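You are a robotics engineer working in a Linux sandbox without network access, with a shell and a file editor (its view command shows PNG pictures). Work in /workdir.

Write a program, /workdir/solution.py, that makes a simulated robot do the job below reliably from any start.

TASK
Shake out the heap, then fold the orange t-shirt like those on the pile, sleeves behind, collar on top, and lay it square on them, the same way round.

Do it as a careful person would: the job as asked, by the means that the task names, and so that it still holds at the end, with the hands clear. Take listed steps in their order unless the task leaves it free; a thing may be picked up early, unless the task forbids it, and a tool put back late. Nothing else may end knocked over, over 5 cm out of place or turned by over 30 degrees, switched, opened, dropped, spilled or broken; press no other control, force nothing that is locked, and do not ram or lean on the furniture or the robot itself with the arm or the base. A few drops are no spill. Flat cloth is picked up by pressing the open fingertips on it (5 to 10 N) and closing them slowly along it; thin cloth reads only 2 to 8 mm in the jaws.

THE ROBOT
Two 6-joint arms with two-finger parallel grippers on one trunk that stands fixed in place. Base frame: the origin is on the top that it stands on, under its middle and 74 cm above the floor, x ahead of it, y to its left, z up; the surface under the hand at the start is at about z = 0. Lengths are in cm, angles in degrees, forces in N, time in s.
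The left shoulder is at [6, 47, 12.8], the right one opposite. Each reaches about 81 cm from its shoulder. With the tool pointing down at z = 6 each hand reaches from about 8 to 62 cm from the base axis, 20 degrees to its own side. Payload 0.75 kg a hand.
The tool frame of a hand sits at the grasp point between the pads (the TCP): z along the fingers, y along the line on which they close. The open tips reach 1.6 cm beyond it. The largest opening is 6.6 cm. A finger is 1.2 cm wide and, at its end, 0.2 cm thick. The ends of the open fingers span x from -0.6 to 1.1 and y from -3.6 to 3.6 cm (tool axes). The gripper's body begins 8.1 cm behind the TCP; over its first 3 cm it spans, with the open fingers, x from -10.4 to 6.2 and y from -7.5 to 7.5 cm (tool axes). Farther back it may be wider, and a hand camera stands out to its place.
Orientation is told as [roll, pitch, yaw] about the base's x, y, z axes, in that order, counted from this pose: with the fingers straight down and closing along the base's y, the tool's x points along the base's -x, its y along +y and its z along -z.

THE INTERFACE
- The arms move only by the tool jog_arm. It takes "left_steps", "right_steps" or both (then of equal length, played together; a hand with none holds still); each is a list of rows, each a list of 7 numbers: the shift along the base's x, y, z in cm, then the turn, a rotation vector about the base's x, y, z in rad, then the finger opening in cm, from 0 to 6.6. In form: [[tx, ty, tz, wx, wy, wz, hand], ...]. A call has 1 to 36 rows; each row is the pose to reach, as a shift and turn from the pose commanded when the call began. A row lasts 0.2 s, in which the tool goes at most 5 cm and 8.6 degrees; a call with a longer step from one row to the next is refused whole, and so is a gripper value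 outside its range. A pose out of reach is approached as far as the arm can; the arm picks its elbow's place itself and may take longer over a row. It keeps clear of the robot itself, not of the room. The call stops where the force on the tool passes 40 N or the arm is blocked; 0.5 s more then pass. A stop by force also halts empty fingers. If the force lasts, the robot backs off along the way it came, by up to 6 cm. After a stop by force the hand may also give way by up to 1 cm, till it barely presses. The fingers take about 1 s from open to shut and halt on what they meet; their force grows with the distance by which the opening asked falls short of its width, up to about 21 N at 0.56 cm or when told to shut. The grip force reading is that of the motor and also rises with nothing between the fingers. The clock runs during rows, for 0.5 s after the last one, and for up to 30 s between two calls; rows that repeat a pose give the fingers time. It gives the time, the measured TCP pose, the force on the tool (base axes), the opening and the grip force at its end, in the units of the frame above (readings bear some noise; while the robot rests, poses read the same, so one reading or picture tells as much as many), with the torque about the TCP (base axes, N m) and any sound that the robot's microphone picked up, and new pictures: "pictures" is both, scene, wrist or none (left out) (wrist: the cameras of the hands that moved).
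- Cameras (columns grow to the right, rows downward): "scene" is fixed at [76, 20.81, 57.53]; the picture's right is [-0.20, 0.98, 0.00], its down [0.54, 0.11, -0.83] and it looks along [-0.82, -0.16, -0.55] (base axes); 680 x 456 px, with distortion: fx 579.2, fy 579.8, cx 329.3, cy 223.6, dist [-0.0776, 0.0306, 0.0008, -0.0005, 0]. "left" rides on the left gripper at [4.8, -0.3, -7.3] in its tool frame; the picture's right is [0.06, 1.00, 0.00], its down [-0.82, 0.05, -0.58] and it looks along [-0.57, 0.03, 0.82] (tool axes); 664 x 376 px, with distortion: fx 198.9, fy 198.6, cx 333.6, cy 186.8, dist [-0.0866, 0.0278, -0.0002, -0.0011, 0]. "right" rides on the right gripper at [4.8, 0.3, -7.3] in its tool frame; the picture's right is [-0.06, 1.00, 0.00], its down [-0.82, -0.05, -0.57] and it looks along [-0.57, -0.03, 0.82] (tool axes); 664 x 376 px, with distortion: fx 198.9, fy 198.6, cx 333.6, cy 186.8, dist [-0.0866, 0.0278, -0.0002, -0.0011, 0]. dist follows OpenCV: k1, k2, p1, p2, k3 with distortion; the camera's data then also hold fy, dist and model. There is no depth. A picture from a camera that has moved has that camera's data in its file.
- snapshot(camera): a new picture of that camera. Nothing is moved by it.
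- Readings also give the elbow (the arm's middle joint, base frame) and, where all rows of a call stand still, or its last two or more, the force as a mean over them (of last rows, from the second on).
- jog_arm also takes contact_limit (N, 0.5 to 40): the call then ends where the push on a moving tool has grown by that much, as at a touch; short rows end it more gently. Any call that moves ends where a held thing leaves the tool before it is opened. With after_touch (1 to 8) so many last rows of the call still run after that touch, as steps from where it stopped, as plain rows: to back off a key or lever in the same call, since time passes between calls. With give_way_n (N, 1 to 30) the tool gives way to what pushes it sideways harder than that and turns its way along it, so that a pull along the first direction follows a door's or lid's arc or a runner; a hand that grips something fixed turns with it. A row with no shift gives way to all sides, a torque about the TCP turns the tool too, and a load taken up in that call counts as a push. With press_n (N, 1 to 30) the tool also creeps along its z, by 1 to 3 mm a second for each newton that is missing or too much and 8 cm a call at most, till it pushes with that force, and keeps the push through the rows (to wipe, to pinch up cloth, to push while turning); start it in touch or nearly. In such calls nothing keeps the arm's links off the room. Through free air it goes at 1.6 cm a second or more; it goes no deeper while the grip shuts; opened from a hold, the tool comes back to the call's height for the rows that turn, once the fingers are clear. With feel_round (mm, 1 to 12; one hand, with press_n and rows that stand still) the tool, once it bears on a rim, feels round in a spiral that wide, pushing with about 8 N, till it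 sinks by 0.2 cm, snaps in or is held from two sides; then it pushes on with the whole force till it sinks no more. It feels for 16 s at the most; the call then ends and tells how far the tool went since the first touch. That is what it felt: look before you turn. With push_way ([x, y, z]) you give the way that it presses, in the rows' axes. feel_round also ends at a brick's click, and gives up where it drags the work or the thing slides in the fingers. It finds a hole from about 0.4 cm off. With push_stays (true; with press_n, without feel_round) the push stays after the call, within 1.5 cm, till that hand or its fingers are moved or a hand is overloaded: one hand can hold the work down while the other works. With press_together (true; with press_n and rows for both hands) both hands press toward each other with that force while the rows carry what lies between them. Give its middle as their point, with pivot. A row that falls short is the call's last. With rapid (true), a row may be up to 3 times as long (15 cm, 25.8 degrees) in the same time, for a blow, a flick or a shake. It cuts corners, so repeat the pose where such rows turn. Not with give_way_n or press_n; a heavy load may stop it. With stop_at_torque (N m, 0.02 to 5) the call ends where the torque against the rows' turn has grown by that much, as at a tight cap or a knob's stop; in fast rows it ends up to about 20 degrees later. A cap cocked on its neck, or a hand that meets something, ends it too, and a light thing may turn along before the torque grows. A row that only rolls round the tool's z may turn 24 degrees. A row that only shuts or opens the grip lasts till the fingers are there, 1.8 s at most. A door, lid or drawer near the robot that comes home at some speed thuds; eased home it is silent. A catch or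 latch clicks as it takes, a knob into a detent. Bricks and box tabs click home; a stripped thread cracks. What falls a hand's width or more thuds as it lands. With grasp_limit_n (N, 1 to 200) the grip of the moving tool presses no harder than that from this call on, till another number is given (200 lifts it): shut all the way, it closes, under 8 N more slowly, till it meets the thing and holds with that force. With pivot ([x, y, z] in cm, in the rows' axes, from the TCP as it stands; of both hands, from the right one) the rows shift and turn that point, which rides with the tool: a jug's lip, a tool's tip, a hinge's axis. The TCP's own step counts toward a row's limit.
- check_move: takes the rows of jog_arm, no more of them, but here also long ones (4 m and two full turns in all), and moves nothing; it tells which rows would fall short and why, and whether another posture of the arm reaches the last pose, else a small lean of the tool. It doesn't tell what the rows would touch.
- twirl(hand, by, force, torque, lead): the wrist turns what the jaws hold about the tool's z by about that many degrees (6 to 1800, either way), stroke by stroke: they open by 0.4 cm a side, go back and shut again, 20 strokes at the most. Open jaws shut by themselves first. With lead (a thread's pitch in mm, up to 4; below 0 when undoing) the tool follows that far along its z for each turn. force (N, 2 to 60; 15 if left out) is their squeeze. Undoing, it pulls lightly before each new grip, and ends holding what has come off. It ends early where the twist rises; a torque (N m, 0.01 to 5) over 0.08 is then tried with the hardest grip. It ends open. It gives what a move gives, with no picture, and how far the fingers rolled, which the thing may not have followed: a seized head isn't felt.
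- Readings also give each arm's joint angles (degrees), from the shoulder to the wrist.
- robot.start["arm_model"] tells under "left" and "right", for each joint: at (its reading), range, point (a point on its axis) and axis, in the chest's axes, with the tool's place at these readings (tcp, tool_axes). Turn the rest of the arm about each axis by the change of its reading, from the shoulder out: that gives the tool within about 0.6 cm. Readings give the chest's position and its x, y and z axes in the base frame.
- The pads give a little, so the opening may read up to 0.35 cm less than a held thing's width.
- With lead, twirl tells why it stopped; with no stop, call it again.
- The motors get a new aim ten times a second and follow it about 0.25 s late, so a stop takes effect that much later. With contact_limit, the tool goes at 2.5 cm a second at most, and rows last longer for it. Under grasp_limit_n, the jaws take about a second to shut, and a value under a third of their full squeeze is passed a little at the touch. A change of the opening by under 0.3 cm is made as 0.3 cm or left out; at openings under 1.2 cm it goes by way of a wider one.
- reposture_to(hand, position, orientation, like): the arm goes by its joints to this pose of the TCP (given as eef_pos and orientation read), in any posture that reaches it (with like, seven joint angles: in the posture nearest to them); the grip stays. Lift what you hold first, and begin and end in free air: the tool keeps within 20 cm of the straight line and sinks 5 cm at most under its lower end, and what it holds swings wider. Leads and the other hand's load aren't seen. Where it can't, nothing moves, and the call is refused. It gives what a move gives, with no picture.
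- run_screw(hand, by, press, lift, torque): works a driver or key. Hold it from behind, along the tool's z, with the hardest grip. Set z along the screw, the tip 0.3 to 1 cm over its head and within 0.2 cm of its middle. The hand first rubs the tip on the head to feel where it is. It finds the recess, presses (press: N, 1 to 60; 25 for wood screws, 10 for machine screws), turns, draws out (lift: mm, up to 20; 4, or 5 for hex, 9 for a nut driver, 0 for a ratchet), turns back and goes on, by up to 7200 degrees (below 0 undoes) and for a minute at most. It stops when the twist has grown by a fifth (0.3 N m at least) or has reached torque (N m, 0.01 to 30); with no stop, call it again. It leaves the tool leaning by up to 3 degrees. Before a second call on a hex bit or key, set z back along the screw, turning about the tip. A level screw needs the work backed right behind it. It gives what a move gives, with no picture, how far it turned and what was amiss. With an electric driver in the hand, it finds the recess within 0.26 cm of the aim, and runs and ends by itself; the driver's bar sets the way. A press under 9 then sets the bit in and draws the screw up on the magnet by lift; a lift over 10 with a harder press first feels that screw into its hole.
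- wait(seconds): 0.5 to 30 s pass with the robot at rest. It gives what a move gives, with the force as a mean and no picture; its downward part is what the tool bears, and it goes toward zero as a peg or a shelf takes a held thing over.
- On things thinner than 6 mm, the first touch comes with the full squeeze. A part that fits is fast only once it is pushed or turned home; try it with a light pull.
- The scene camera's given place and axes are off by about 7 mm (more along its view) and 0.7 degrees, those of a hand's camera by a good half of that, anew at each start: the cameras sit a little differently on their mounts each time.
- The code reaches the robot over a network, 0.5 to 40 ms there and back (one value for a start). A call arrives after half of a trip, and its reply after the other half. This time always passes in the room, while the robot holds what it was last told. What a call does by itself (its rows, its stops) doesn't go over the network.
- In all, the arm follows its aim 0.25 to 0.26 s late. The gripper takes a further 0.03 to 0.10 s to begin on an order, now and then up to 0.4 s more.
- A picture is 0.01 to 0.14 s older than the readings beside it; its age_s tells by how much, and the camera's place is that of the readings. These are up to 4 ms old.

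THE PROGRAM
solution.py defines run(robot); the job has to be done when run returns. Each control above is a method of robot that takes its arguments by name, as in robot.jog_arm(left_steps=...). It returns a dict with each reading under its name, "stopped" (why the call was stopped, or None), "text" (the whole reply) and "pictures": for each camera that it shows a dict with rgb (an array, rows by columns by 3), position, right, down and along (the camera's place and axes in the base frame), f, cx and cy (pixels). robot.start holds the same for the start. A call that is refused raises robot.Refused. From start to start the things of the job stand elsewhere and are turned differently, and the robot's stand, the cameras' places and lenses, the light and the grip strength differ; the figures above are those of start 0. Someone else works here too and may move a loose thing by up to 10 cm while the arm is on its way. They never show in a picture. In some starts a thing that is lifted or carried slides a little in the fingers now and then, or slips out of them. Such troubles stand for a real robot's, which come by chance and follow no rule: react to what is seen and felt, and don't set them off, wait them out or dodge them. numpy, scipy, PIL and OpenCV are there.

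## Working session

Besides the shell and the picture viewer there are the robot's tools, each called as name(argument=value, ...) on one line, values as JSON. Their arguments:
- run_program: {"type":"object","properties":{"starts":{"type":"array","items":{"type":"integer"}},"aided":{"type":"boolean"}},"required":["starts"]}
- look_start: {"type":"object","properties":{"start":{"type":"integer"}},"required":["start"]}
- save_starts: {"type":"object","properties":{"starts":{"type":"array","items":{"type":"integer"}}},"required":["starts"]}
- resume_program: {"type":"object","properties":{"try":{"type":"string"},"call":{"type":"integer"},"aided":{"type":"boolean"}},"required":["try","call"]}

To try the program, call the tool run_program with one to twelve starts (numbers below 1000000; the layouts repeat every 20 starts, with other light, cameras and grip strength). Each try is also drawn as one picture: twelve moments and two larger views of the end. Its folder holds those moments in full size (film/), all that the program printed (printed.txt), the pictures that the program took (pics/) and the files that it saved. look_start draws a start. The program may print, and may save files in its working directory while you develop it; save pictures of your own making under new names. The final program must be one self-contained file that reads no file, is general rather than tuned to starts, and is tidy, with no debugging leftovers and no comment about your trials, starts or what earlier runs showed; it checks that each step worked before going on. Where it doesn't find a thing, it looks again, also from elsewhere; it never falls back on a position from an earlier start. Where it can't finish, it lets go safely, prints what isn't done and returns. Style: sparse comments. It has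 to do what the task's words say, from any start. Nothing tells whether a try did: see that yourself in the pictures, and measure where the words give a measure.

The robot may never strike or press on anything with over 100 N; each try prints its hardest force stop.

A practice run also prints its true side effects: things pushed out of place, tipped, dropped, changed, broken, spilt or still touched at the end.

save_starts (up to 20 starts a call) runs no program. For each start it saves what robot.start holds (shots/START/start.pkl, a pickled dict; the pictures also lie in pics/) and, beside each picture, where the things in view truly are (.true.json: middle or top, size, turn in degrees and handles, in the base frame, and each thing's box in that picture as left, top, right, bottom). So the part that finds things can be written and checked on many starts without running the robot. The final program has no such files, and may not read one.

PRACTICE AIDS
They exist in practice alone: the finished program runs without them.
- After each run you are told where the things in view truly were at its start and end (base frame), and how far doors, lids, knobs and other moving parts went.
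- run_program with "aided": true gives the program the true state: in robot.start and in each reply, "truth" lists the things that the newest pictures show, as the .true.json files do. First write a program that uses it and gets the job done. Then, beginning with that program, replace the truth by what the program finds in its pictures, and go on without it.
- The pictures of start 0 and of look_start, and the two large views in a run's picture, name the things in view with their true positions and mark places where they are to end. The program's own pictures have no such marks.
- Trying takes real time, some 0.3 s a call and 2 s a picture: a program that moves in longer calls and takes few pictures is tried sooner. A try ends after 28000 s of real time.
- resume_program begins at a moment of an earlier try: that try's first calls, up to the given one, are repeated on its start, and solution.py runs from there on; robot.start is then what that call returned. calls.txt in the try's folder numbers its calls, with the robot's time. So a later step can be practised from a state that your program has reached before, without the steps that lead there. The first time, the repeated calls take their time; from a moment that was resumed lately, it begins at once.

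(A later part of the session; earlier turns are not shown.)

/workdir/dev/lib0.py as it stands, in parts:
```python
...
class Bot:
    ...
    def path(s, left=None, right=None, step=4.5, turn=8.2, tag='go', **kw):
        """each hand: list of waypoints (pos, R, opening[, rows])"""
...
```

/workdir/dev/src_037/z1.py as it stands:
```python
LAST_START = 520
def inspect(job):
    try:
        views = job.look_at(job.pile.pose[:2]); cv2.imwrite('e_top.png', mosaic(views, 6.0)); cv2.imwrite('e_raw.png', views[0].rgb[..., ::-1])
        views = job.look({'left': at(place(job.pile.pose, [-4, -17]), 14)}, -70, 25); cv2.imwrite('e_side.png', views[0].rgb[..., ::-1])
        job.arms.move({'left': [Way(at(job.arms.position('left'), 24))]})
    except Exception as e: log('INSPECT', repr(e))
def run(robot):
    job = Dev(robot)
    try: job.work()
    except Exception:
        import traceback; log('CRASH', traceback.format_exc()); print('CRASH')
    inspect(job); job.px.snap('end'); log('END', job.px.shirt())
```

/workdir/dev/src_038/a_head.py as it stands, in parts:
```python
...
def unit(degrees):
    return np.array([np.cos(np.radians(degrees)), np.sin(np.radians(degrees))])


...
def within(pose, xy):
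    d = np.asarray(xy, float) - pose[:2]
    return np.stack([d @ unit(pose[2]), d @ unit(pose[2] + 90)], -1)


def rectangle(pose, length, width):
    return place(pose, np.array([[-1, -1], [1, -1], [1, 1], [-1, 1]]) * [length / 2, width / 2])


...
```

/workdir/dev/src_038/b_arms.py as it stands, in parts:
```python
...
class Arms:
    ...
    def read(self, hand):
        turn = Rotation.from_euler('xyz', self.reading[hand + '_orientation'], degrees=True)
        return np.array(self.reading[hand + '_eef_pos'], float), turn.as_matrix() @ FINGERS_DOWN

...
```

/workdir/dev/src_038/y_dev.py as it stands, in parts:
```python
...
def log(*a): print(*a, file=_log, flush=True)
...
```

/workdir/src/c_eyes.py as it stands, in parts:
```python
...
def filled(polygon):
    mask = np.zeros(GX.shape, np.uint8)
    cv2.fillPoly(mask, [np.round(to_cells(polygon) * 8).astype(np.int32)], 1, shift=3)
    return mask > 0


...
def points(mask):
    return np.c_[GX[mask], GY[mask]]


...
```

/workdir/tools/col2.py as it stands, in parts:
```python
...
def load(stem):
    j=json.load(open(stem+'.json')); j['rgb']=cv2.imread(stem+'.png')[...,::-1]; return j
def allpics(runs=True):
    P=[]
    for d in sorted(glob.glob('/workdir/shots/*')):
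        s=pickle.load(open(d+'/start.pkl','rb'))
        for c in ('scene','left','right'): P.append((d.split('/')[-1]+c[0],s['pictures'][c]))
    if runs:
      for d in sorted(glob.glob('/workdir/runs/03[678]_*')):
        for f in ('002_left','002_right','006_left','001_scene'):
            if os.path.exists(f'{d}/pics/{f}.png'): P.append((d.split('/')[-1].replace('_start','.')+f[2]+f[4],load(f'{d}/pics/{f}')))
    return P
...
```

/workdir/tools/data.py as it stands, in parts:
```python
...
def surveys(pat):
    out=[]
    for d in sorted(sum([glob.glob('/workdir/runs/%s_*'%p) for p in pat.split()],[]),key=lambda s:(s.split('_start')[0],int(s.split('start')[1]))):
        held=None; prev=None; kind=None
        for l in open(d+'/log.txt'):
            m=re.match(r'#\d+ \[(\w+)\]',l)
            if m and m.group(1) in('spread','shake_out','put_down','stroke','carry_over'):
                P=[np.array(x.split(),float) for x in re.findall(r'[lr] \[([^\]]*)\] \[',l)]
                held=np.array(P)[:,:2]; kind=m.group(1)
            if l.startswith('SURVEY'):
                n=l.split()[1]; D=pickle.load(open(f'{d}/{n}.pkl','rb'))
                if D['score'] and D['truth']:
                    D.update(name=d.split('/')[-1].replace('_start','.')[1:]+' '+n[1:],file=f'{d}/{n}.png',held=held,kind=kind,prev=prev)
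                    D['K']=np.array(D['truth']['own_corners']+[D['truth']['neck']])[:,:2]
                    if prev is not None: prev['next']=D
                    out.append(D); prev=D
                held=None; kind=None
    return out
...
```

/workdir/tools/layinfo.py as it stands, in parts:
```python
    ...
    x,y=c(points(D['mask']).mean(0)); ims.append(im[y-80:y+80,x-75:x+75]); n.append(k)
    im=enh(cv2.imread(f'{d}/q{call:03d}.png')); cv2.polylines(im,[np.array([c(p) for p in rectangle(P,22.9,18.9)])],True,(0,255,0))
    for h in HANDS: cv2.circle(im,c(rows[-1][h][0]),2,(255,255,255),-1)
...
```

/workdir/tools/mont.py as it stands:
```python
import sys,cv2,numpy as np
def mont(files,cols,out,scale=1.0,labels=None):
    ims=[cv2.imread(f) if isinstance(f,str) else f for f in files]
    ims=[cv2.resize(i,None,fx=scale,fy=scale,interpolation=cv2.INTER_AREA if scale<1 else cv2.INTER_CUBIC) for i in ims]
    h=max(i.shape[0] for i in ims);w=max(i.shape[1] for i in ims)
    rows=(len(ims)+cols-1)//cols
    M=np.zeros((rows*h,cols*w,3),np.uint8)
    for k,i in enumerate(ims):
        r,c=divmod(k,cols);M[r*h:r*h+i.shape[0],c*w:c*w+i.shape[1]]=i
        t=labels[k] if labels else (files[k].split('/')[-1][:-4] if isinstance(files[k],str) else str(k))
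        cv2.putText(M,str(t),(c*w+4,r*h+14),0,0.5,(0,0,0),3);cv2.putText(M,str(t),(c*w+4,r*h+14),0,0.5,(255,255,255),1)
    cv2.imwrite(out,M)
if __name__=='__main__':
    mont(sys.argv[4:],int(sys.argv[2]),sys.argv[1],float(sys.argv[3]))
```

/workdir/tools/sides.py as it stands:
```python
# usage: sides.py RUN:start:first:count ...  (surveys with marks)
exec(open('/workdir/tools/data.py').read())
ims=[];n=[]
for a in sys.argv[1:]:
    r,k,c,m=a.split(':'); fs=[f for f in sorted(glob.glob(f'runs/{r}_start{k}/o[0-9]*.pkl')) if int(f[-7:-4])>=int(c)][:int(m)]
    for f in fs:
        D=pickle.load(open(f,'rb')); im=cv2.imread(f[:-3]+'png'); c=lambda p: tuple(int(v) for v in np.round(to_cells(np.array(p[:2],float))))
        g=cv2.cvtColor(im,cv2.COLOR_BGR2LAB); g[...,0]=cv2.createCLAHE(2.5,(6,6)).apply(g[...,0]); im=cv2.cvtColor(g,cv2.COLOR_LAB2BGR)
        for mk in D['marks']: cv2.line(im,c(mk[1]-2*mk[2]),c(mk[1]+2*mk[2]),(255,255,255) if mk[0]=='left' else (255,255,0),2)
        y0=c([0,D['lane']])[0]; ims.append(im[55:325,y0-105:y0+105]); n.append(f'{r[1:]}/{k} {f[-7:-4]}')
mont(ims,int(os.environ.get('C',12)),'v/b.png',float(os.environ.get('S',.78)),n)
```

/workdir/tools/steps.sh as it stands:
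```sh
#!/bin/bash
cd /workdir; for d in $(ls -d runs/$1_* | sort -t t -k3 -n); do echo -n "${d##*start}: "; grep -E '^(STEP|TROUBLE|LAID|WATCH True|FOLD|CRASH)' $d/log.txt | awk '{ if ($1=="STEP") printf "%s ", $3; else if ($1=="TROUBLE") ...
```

View /workdir/v/b.png

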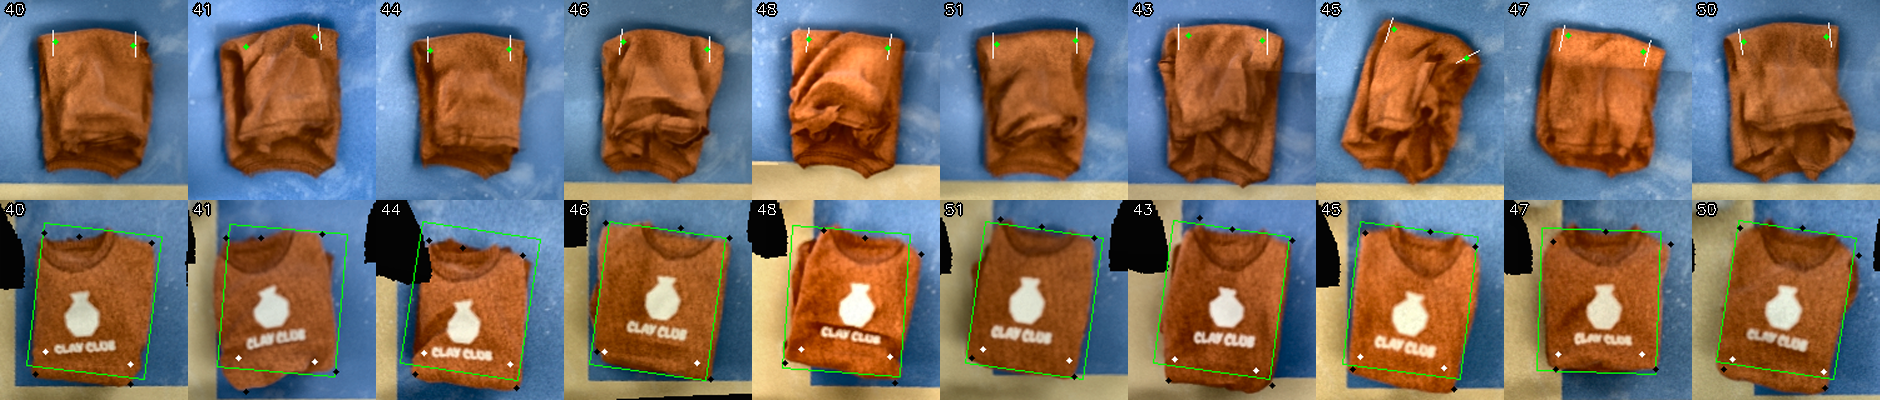

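```bash
cd /workdir && python3 - <<'E'
import cv2,sys,glob
sys.path[:0]=['tools']
from mont import mont
ims=[];n=[]
for k in (40,41,43,44,45,47,48,50):
    for t in ('pre','preL'):
        f=glob.glob(f'runs/038_start{k}/s*_{t}_lay_on_pile.png')[0]; im=cv2.imread(f)
        ims.append(cv2.resize(im if t=='pre' else im[::-1,::-1],(476,300))); n.append(f'{k} {t}')
mont(ims,4,'v/a.png',1,n)
E
python3 - <<'E'
import pickle,numpy as np
np.set_printoptions(precision=1,suppress=True)
for k in range(20):
    p=pickle.load(open(f'/workdir/shots/{k}/start.pkl','rb'))['pictures']['scene']; print(k,np.array(p['position']),np.round(p['along'],2),round(p['f']),end=' ; ' if k%2==0 else '\n')
E
```

```text
0 [76.  20.8 57.5] [-0.8 -0.2 -0.6] 579 ; 1 [-14.2  33.9  74.6] [ 0.5 -0.4 -0.7] 579
2 [-13.5 -27.7  70.2] [ 0.6  0.4 -0.7] 579 ; 3 [-1.4 29.2 73.5] [ 0.4 -0.5 -0.8] 579
4 [-14.7 -42.9  58.6] [ 0.5  0.7 -0.5] 579 ; 5 [72.3 19.9 60.6] [-0.8 -0.1 -0.6] 579
6 [72.7 14.9 53.2] [-0.8 -0.2 -0.5] 579 ; 7 [80.2 -8.8 72.2] [-0.8 -0.1 -0.6] 553
8 [ -3.3 -34.1  72.7] [ 0.4  0.5 -0.7] 579 ; 9 [ 66.9 -56.6  71.1] [-0.5  0.5 -0.7] 480
10 [ -7.3 -40.2  68.6] [ 0.5  0.6 -0.7] 579 ; 11 [-17.2 -38.9  62.4] [ 0.6  0.6 -0.6] 579
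12 [-0.1 42.9 63.5] [ 0.3 -0.7 -0.6] 579 ; 13 [64.5 27.2 64.8] [-0.7 -0.3 -0.7] 579
14 [72.9 -8.4 60.4] [-0.8  0.  -0.6] 579 ; 15 [ 2.8 25.6 77.5] [ 0.3 -0.5 -0.8] 579
16 [ 62.9 -12.1  69.1] [-0.7  0.2 -0.7] 579 ; 17 [74.2 -1.6 54.7] [-0.8 -0.1 -0.5] 579
18 [-20.2  36.7  57.7] [ 0.6 -0.6 -0.5] 579 ; 19 [75.3 -5.2 52. ] [-0.9  0.1 -0.5] 579
```

View /workdir/v/a.png

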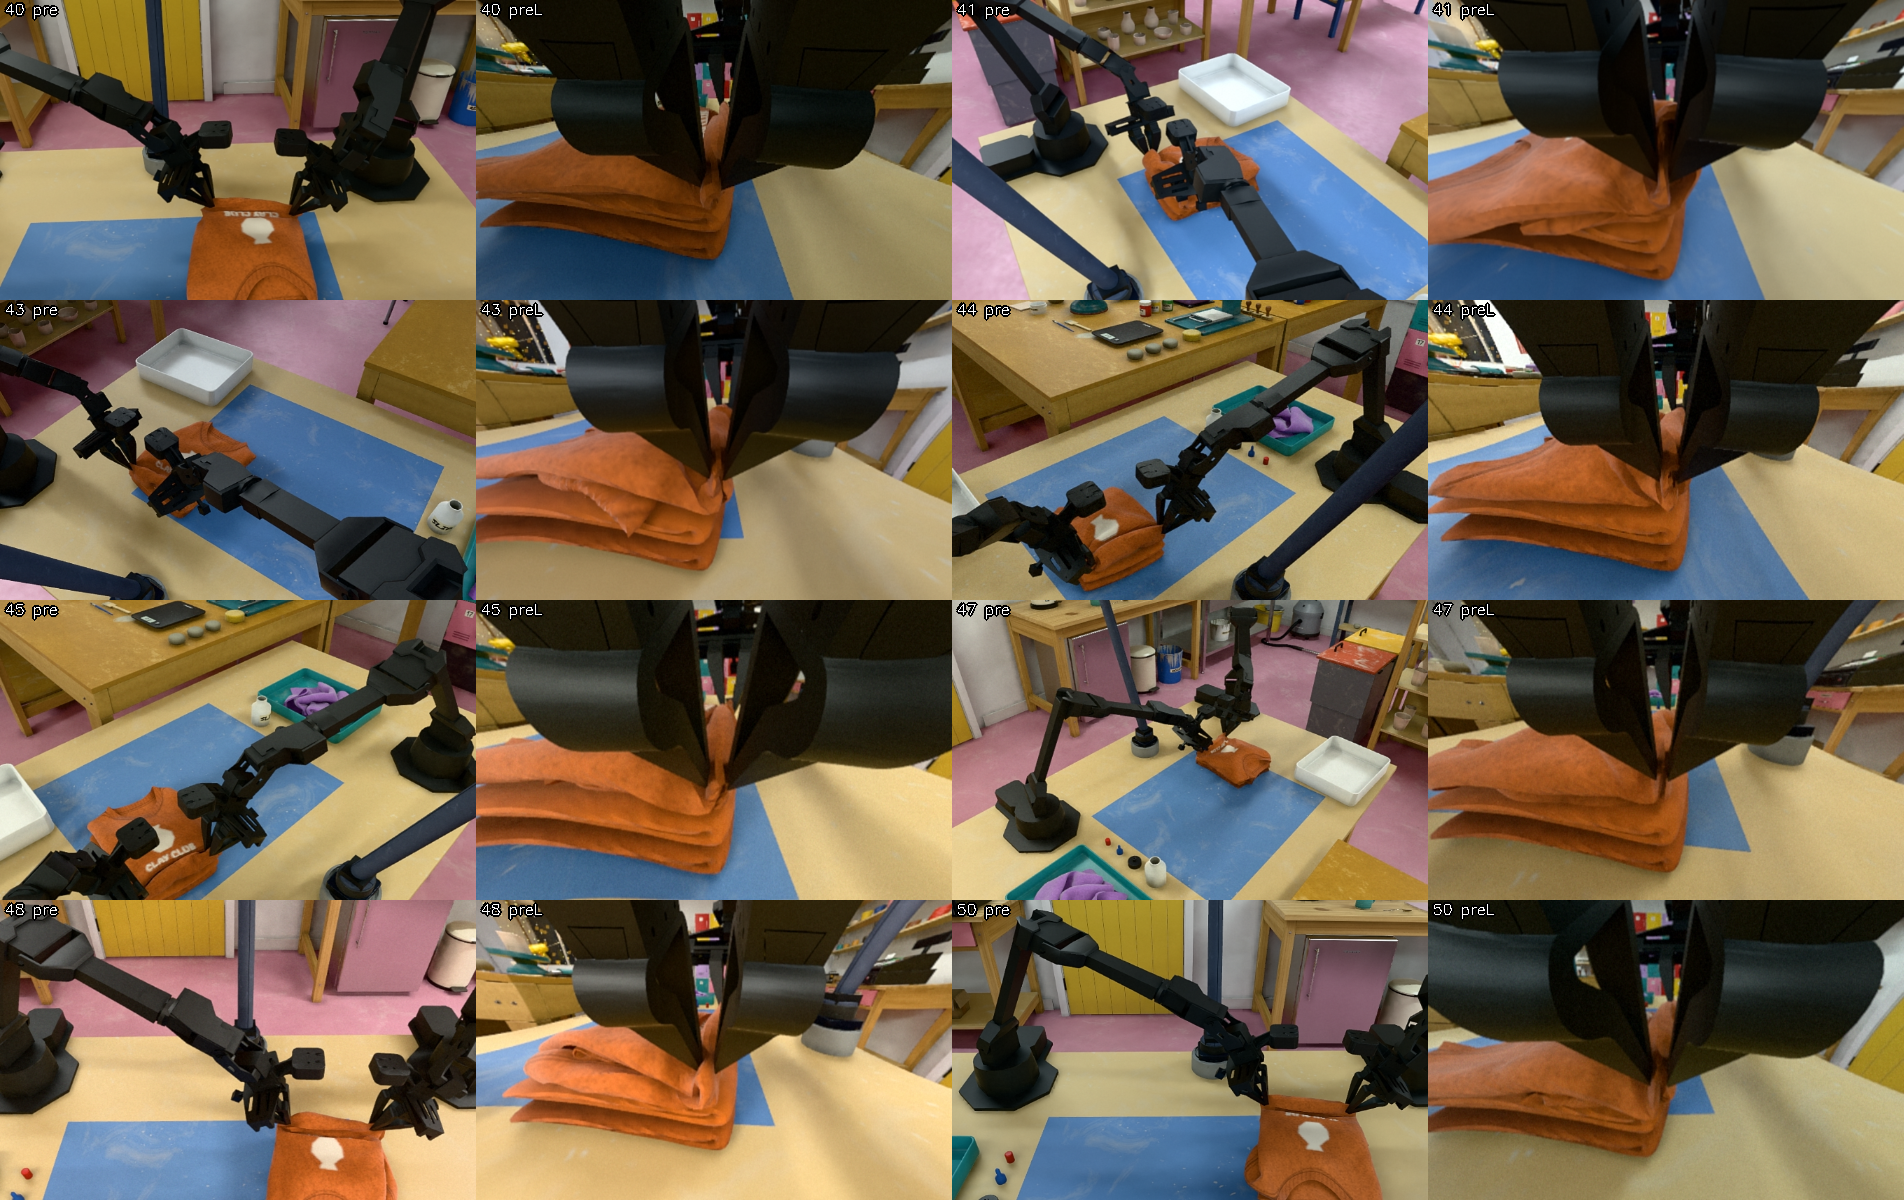

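```bash
cd /workdir && cat > /tmp/p1.py <<'E'
exec(open('/workdir/tools/data.py').read())
np.set_printoptions(precision=1,suppress=True,linewidth=200)
def white_of(f):
    c=cv2.imread(f)[...,::-1].astype(np.float32); h,s,v=cv2.split(cv2.cvtColor(c,cv2.COLOR_RGB2HSV)); return (s<.42)&(v>120)&((h<100)|(s<.12))
def turn_of(mark,model):
    tree=cKDTree(model-model.mean(0)); q=mark-mark.mean(0)
    angles=np.arange(-30,31,1.5)
    return angles[np.argmin([tree.query(within(np.array([0,0,a]),q))[0].mean() for a in angles])]
E=[]
for d in sorted(glob.glob('runs/03[678]_*')):
    P=None
    for l in open(d+'/log.txt'):
        m=re.match(r'#(\d+)',l)
        if m: call=int(m.group(1))
        if l.startswith('PILE') and 'true (' in l:
            c,y=eval(l.split('true ')[1]); P=np.r_[c[:2],y]; M=np.array(re.findall(r'\[([^\]]*)\]',l)[0].split(),float); pc=call
        if l.startswith('LAID') and "{'name" in l:
            T=eval(l[l.index("{'name"):]); box=filled(rectangle(M,19,15))
            model=within(M,points(white_of(f'{d}/q{pc:03d}.png')&box)); mark=within(M,points(white_of(f'{d}/q{call:03d}.png')&box))
            if len(mark)>100:
                a=turn_of(mark,model); off=mark.mean(0)-model.mean(0); neck=within(P,T['neck'][:2])
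                pred=off+(11-model.mean(0)[0])*(unit(a)-[1,0])
                print(d[5:],'area',round(len(model)*.04),round(len(mark)*.04),'model',model.mean(0),'off',off,'turn',a,'pred',pred,'neck',neck-[11,0]); E.append(neck-[11,0]-pred)
            break
E=np.array(E); print(np.median(E,0),E.std(0))
for d in sorted(glob.glob('runs/03[678]_*')):
    L=[l for l in open(d+'/log.txt') if l.startswith(('STEP','SURVEY','FOLD'))]; w='WATCH True' in open(d+'/log.txt').read()
    for i,l in enumerate(L[:-2]):
        if l.startswith('STEP') and L[i+2].startswith('FOLD'):
            D=pickle.load(open(f'{d}/{L[i+1].split()[1]}.pkl','rb')); a,b=within(D['pose'],points(D['mask'])).T
            print(d[5:].replace('_start','/'),'out' if abs(D['pose'][2])>90 else 'in','W'*w,[int(((s*b>15.3)&(a>0)).sum()*.04) for s in (1,-1)],end='; ')
E
python3 /tmp/p1.py; grep -E '^(SURVEY|FOLD|TROUBLE)' runs/038_start49/log.txt | tail -14 | cut -c1-110; C=10 S=.9 python3 tools/sides.py 038:49:$(grep -B1 -m1 '^FOLD' runs/038_start49/log.txt | head -1 | awk '{print substr($2,2)}'):9
```

```text
036_start0 area 41 39 model [-4.7  0.2] off [2.4 0.4] turn 10.5 pred [2.2 3.2] neck [-0.7  2.7]
036_start1 area 42 43 model [-4.5  0.2] off [1.8 1.2] turn 6.0 pred [1.7 2.8] neck [-1.8  2.1]
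036_start2 area 34 36 model [-4.2  0. ] off [1.4 0.7] turn 3.0 pred [1.3 1.5] neck [-0.8 -0.4]
036_start3 area 34 38 model [-4.5  0. ] off [ 3.4 -1.7] turn 1.5 pred [ 3.4 -1.3] neck [ 1.1 -0. ]
036_start4 area 34 39 model [-4.4  0.1] off [4.  2.6] turn 6.0 pred [3.9 4.2] neck [1.1 4.2]
036_start7 area 43 44 model [-4.6  0. ] off [2.  0.6] turn 6.0 pred [2.  2.3] neck [-2.1  2.8]
036_start8 area 37 40 model [-4.7 -0.1] off [4.6 0.4] turn 10.5 pred [4.4 3.2] neck [0.8 1.9]
036_start9 area 33 40 model [-4.6  0.2] off [ 3.6 -0.5] turn 7.5 pred [3.5 1.5] neck [0.5 2.6]
037_start10 area 32 30 model [-4.4  0. ] off [1.3 1.3] turn -6.0 pred [ 1.2 -0.3] neck [-2.2  0.2]
037_start11 area 43 44 model [-4.8  0.1] off [1.1 1.2] turn -3.0 pred [1.1 0.4] neck [-2.2  0.1]
037_start14 area 37 37 model [-4.4  0.1] off [1.7 2.1] turn 0.0 pred [1.7 2.1] neck [-1.7  3. ]
037_start15 area 35 39 model [-4.4 -0. ] off [3.1 0.8] turn -4.5 pred [ 3.  -0.4] neck [0.6 1. ]
037_start17 area 31 31 model [-4.2  0.1] off [2.3 0. ] turn 6.0 pred [2.2 1.6] neck [-1.5  0.8]
037_start18 area 40 36 model [-4.6 -0.1] off [ 0.8 -0.9] turn 3.0 pred [ 0.8 -0.1] neck [-1.6  0.8]
037_start19 area 39 39 model [-4.5  0. ] off [ 1.6 -0.3] turn 0.0 pred [ 1.6 -0.3] neck [-1.   0.4]
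037_start23 area 37 39 model [-4.4  0.1] off [ 1.3 -0. ] turn 3.0 pred [1.3 0.8] neck [-1.1  1.6]
037_start33 area 32 34 model [-4.   0.1] off [2.2 2. ] turn -1.5 pred [2.2 1.6] neck [-0.  1.]
037_start36 area 33 32 model [-4.2  0.1] off [ 1.2 -1.3] turn 1.5 pred [ 1.2 -0.9] neck [-1.3 -1. ]
037_start5 area 36 36 model [-4.4  0.2] off [1.9 0.7] turn 4.5 pred [1.8 1.9] neck [-1.   2.1]
038_start40 area 36 38 model [-4.6  0.2] off [1.2 0.8] turn 12.0 pred [0.9 4. ] neck [-1.1  3.7]
038_start41 area 42 43 model [-4.4  0.4] off [1.9 0. ] turn 12.0 pred [1.5 3.3] neck [-1.4  4.2]
038_start43 area 39 40 model [-4.5  0. ] off [ 2.1 -1.4] turn 3.0 pred [ 2.  -0.6] neck [ 0.4 -0. ]
038_start44 area 37 38 model [-4.5  0.3] off [0.3 0.2] turn 4.5 pred [0.3 1.4] neck [-2.9  2.5]
038_start45 area 34 40 model [-4.5  0.2] off [ 1.4 -0.9] turn -4.5 pred [ 1.3 -2.1] neck [ 0.2 -1.8]
038_start46 area 33 38 model [-4.4 -0. ] off [ 3.5 -1. ] turn -4.5 pred [ 3.5 -2.2] neck [ 1.1 -2. ]
038_start47 area 33 35 model [-4.3  0.3] off [ 2.2 -1.2] turn 1.5 pred [ 2.2 -0.8] neck [ 0.1 -0.6]
038_start48 area 38 37 model [-4.6  0.1] off [ 2.6 -1.6] turn -1.5 pred [ 2.6 -2. ] neck [-0.7 -2.3]
038_start50 area 40 42 model [-4.7  0.1] off [ 2.4 -0.2] turn -1.5 pred [ 2.4 -0.6] neck [ 0.7 -0.8]
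038_start51 area 39 45 model [-4.7  0. ] off [2.8 0.6] turn -3.0 pred [ 2.8 -0.2] neck [0.9 0.4]
[-2.6  0.2] [0.7 0.8]
036/0 out  [39, 50]; 036/1 out  [25, 50]; 036/12 in  [65, 30]; 036/2 in  [61, 14]; 036/3 in  [56, 46]; 036/4 out  [36, 36]; 036/4 out  [38, 25]; 036/6 out  [21, 51]; 036/7 in  [52, 24]; 036/8 out  [65, 44]; 036/9 out  [66, 34]; 036/9 out  [26, 24]; 037/10 out  [41, 45]; 037/11 out  [46, 39]; 037/14 out  [29, 26]; 037/15 out  [49, 26]; 037/17 out W [36, 26]; 037/18 in W [32, 15]; 037/18 out W [31, 14]; 037/19 in  [45, 26]; 037/23 in W [53, 53]; 037/24 out  [35, 40]; 037/33 out  [48, 38]; 037/36 in W [56, 40]; 037/5 out  [58, 39]; 038/40 out  [59, 37]; 038/41 out  [44, 60]; 038/43 in W [50, 0]; 038/44 out  [39, 45]; 038/45 in W [0, 20]; 038/46 out  [43, 46]; 038/47 in W [27, 22]; 038/48 out  [29, 24]; 038/49 in  [36, 46]; 038/50 in W [14, 58]; 038/51 out  [34, 46]; FOLD [  1.  -16.    9.1   1. ]
SURVEY o094 area 1152 up 0 [31.1 -8.   0. ] [42.2 36.3] fill 0.75 (0.78, 3.8)
FOLD [ -1.  -16.    9.1   1. ]
SURVEY o102 area 982 up 0 [ 31.8  -4.7 -19.5] [42.6 34.9] fill 0.66 (0.68, 4.4)
FOLD [1.  5.1 9.6 1.5 1.5]
SURVEY o110 area 885 up 0 [ 30.1 -10.1  -7.6] [41.  28.1] fill 0.77 (0.61, 5.5)
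FOLD [  1.  -16.    9.1   1. ]
SURVEY o118 area 822 up 0 [ 30.1 -11.5  -2.4] [40.8 27.7] fill 0.73 (0.57, 3.8)
FOLD [-1.   5.3  9.6  1.5  1.5]
SURVEY o126 area 645 up 0 [30.6 -7.7 -2.2] [41.5 17.3] fill 0.90 (0.45, 5.4)
SURVEY o136 area 377 up 0 [38.8 -8.  -2.8] [23.8 17.2] fill 0.92 (0.28, 6.3)
SURVEY o142 area 370 up 0 [ 30.2 -10.1   4. ] [17.1 23.9] fill 0.91 (0.27, 5.0)
SURVEY o148 area 362 up 0 [30.3 -9.8 14.7] [25.3 16.4] fill 0.87 (0.26, 5.3)
TROUBLE Trouble('the shirt is not folded neatly')
```

View /workdir/v/b.png

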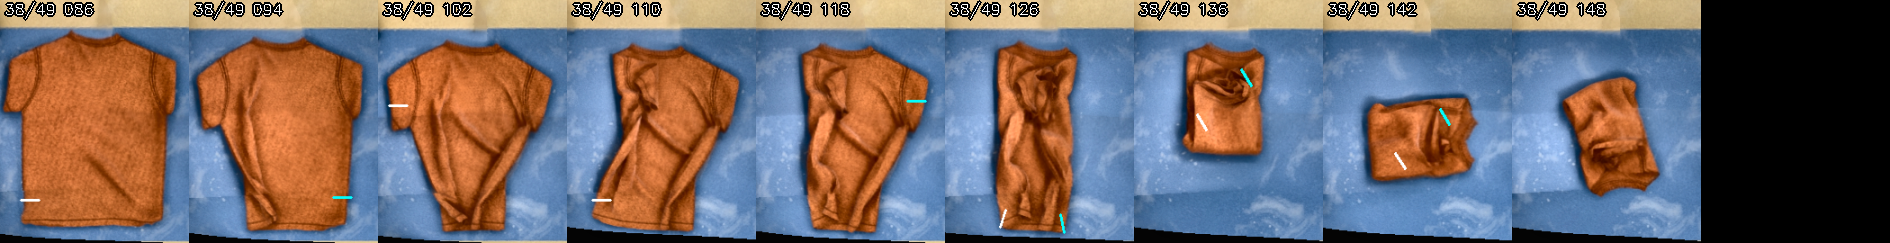

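```bash
cd /workdir; wc -l src/*; cat tools/build.sh; cat src/z1.py; cat src/y_dev.py
```

```text
   75 src/a_head.py
  179 src/b_arms.py
  275 src/c_eyes.py
   87 src/d_shape.py
  291 src/e_job.py
   95 src/f_steps.py
  195 src/g_fold.py
  100 src/y_dev.py
   25 src/z1.py
    5 src/z2.py
    9 src/z3.py
 1336 total
#!/bin/bash
cd /workdir; cat src/[a-x]_*.py > solution.py; [ -n "$1" ] && cat src/y_dev.py src/$1.py >> solution.py; python3 -c "import ast;ast.parse(open('solution.py').read())"
LAST_START = 380
VARIANTS = [dict(lay_z=2.4, lay_w=4.5, side_w=4.5, half_z=4.5, half_w=7, pile_z=2.2, pile_w=4),
            dict(lay_z=3.4, lay_w=3.0, side_w=3.0, half_z=5.5, half_w=5, pile_z=3.5, pile_w=2),
            dict(lay_z=3.4, lay_w=4.5, side_w=6.0, half_z=5.5, half_w=8, pile_z=3.5, pile_w=4)]
def variant():
    import fcntl
    try:
        with open('/tmp/variant_counter', 'a+') as f:
            fcntl.flock(f, fcntl.LOCK_EX); f.seek(0); n = len(f.read()); f.write('x')
    except Exception: n = int(time.time() * 1000)
    return n
V = {}
def inspect(job):
    try:
        views = job.look_at(job.pile.pose[:2]); cv2.imwrite('e_top.png', mosaic(views, 6.0)); cv2.imwrite('e_raw.png', views[0].rgb[..., ::-1])
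        views = job.look({'left': at(place(job.pile.pose, [-4, -17]), 14)}, -70, 25); cv2.imwrite('e_side.png', views[0].rgb[..., ::-1])
        job.arms.move({'left': [Way(at(job.arms.position('left'), 24))]})
    except Exception as e: log('INSPECT', repr(e))
def run(robot):
    k = variant(); k = k if k else int(abs(robot.start['left_eef_pos'][0]) * 100); V.update(VARIANTS[k % len(VARIANTS)]); log('VARIANT', k % len(VARIANTS), k, os.getcwd())
    job = Dev(robot)
    try: job.work()
    except Exception:
        import traceback; log('CRASH', traceback.format_exc()); print('CRASH')
    inspect(job); job.px.snap('end'); log('END', job.px.shirt())
# ================================================================ development only
import time, pickle, os
_log = open('log.txt', 'a')
def log(*a): print(*a, file=_log, flush=True)
np.set_printoptions(precision=1, suppress=True)

class Proxy:
    def __init__(s, robot):
        s.r, s.start, s.Refused, s.calls, s.t0, s.tr = robot, robot.start, robot.Refused, 0, time.time(), {}
        s.note(robot.start)
    def note(s, res):
        for t in res.get('truth') or []:
            s.tr[t['name'] + (str(round(t['centre'][2])) if 'folded' in t['name'] else '')] = t
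    def jog_arm(s, **kw):
        import sys
        f = sys._getframe(2)
        while f.f_code.co_name in ('move', 'shift', 'abreast', 'play', 'take_end'): f = f.f_back
        s.calls += 1
        try: res = s.r.jog_arm(**kw)
        except s.Refused as e: log('REFUSED', f.f_code.co_name, e); raise
        s.note(res)
        hs = [h for h in HANDS if h + '_steps' in kw]
        log('#%d [%s] t=%.1f r=%.0f n=%d' % (s.calls, f.f_code.co_name, res['t'], time.time() - s.t0, len(kw[hs[0] + '_steps'])), ' | '.join('%s %s %s F%s w%s' % (h[0], np.array(res[h + '_eef_pos']), np.round(res[h + '_orientation']).astype(int), np.round(res[h + '_ft_force']).astype(int), res[h + '_gripper_width']) for h in hs))
        for l in res['text'].split('\n'):
            if not l.startswith(('t:', 'left_', 'right_', 'chest', 'left joints allow', 'right joints allow', 'stops so far')): log('      >', l)
        return res
    def reposture_to(s, **kw):
        s.calls += 1; log('REPOSTURE', kw); return s.r.reposture_to(**kw)
    def snapshot(s, **kw):
        s.calls += 1; return s.r.snapshot(**kw)
    def snap(s, tag='', cam='scene'):
        res = s.r.snapshot(camera=cam); s.calls += 1; s.note(res)
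        cv2.imwrite('s%03d_%s.png' % (s.calls, tag), res['pictures'][cam]['rgb'][..., ::-1])
    def shirt(s):
        return s.tr.get('orange t-shirt')

def mosaic(views, z, pile=None):
    total = np.zeros(GX.shape); acc = np.zeros(GX.shape + (3,))
    for v in views:
        im = cv2.remap(np.dstack([v.rgb, v.clear]).astype(np.float32), *v.project(np.dstack([GX, GY, np.full_like(GX, z)])), cv2.INTER_LINEAR)
        seen = im[..., 3] > .99
        if pile: seen &= ~hidden_by(v, pile, z)
        h = v.p[2] - z; steep = h * h / (h * h + (GX - v.p[0]) ** 2 + (GY - v.p[1]) ** 2)
        w = np.minimum(cv2.distanceTransform(seen.astype(np.uint8), cv2.DIST_L2, 3) / 10, 1) * steep ** 6 / h ** 2
        total += w; acc += im[..., :3] * w[..., None]
    return np.clip(acc / np.maximum(total, 1e-15)[..., None], 0, 255).astype(np.uint8)[..., ::-1].copy()

_from_above = from_above
LAST = {}
def from_above(views, z, pile=None):
    LAST.update(views=views, z=z, pile=pile)
    return _from_above(views, z, pile)

class Dev(Folder):
    def __init__(s, robot):
        s.px = Proxy(robot); super().__init__(s.px); s.name = None
    def dump(s):
        if s.name: pickle.dump(s.data, open(s.name + '.pkl', 'wb'))
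    def survey(s, z=0.6):
        sight = super().survey(z); t = s.px.shirt()
        s.name = 'o%03d' % s.px.calls
        cv2.imwrite(s.name + '.png', mosaic(LAST['views'], LAST['z'], LAST['pile']))
        pose, score = match_pattern(sight.mask) if z < .7 else (np.zeros(3), 0)
        s.data = dict(mask=sight.mask, print=sight.face_up, pose=pose, score=score, truth=t, mat=s.mat, pile=tuple(s.pile), lane=s.lane, marks=[])
        s.dump(); b = block_round(sight.mask, 0, 0)
        log('SURVEY', s.name, 'area %.0f up %d' % (area(sight.mask), sight.face_up), *(('score %.2f' % score, pose, 'flaws %.0f %.0f' % flaws(sight.mask, pose)) if z < .7 else (b.pose, np.array(b[1:3]), 'fill %.2f' % fill_of(sight.mask, b))), t and (t['lies_open'], t['top_z']))
        return sight
    def set_down(s, touches, *a, **k):
        if s.name and touches and all(touches.values()):
            s.data['marks'] += [(h, t.point, t.rotation[:2, 1]) for h, t in touches.items()]; s.dump()
        return super().set_down(touches, *a, **k)
    def find_pile(s):
        r = super().find_pile()
        t = max([t for t in s.px.tr.values() if 'folded' in t['name']], key=lambda t: t['centre'][2], default=None)
        log('PILE', s.pile.pose, np.array(s.pile[1:]), 'true', t and (t['centre'], t['yaw'] + 90))
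        cv2.imwrite('q%03d.png' % s.px.calls, mosaic(LAST['views'], LAST['z']))
        return r
    def misfit(s):
        r = None
        try: r = super().misfit(); return r
        finally:
            cv2.imwrite('q%03d.png' % s.px.calls, mosaic(LAST['views'], LAST['z']))
            s.px.snap('laid'); log('LAID', r and (round(r[0], 1), r[1].pose), s.px.shirt())
    def print_shows(s):
        r = super().print_shows(); cv2.imwrite('w%03d.png' % s.px.calls, mosaic(LAST['views'], LAST['z'], LAST['pile'])); log('WATCH', r); return r
    def put_down(s):
        import sys
        log('TROUBLE', repr(sys.exc_info()[1])); s.px.snap('trouble'); super().put_down()
    def open_further(s, *a):
        r = super().open_further(*a); log('STEP', len(s.taken), s.taken[-1]); return r
    def find_places(s):
        super().find_places(); log('PLACES', s.mat, s.arms.arm['left'].offsets, s.arms.arm['right'].offsets, s.pile)
    def fold_edge(s, mask, pose, *a):
        log('FOLD', np.array(a, float)); return super().fold_edge(mask, pose, *a)
    def let_go(s, wipes):
        import sys
        who = sys._getframe(1).f_code.co_name
        if who == 'lay_on_pile' or (who == 'carry_over' and len(wipes) == 2):
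            s.px.snap('pre_' + who); s.px.snap('preL_' + who, 'left')
        return super().let_go(wipes)
```

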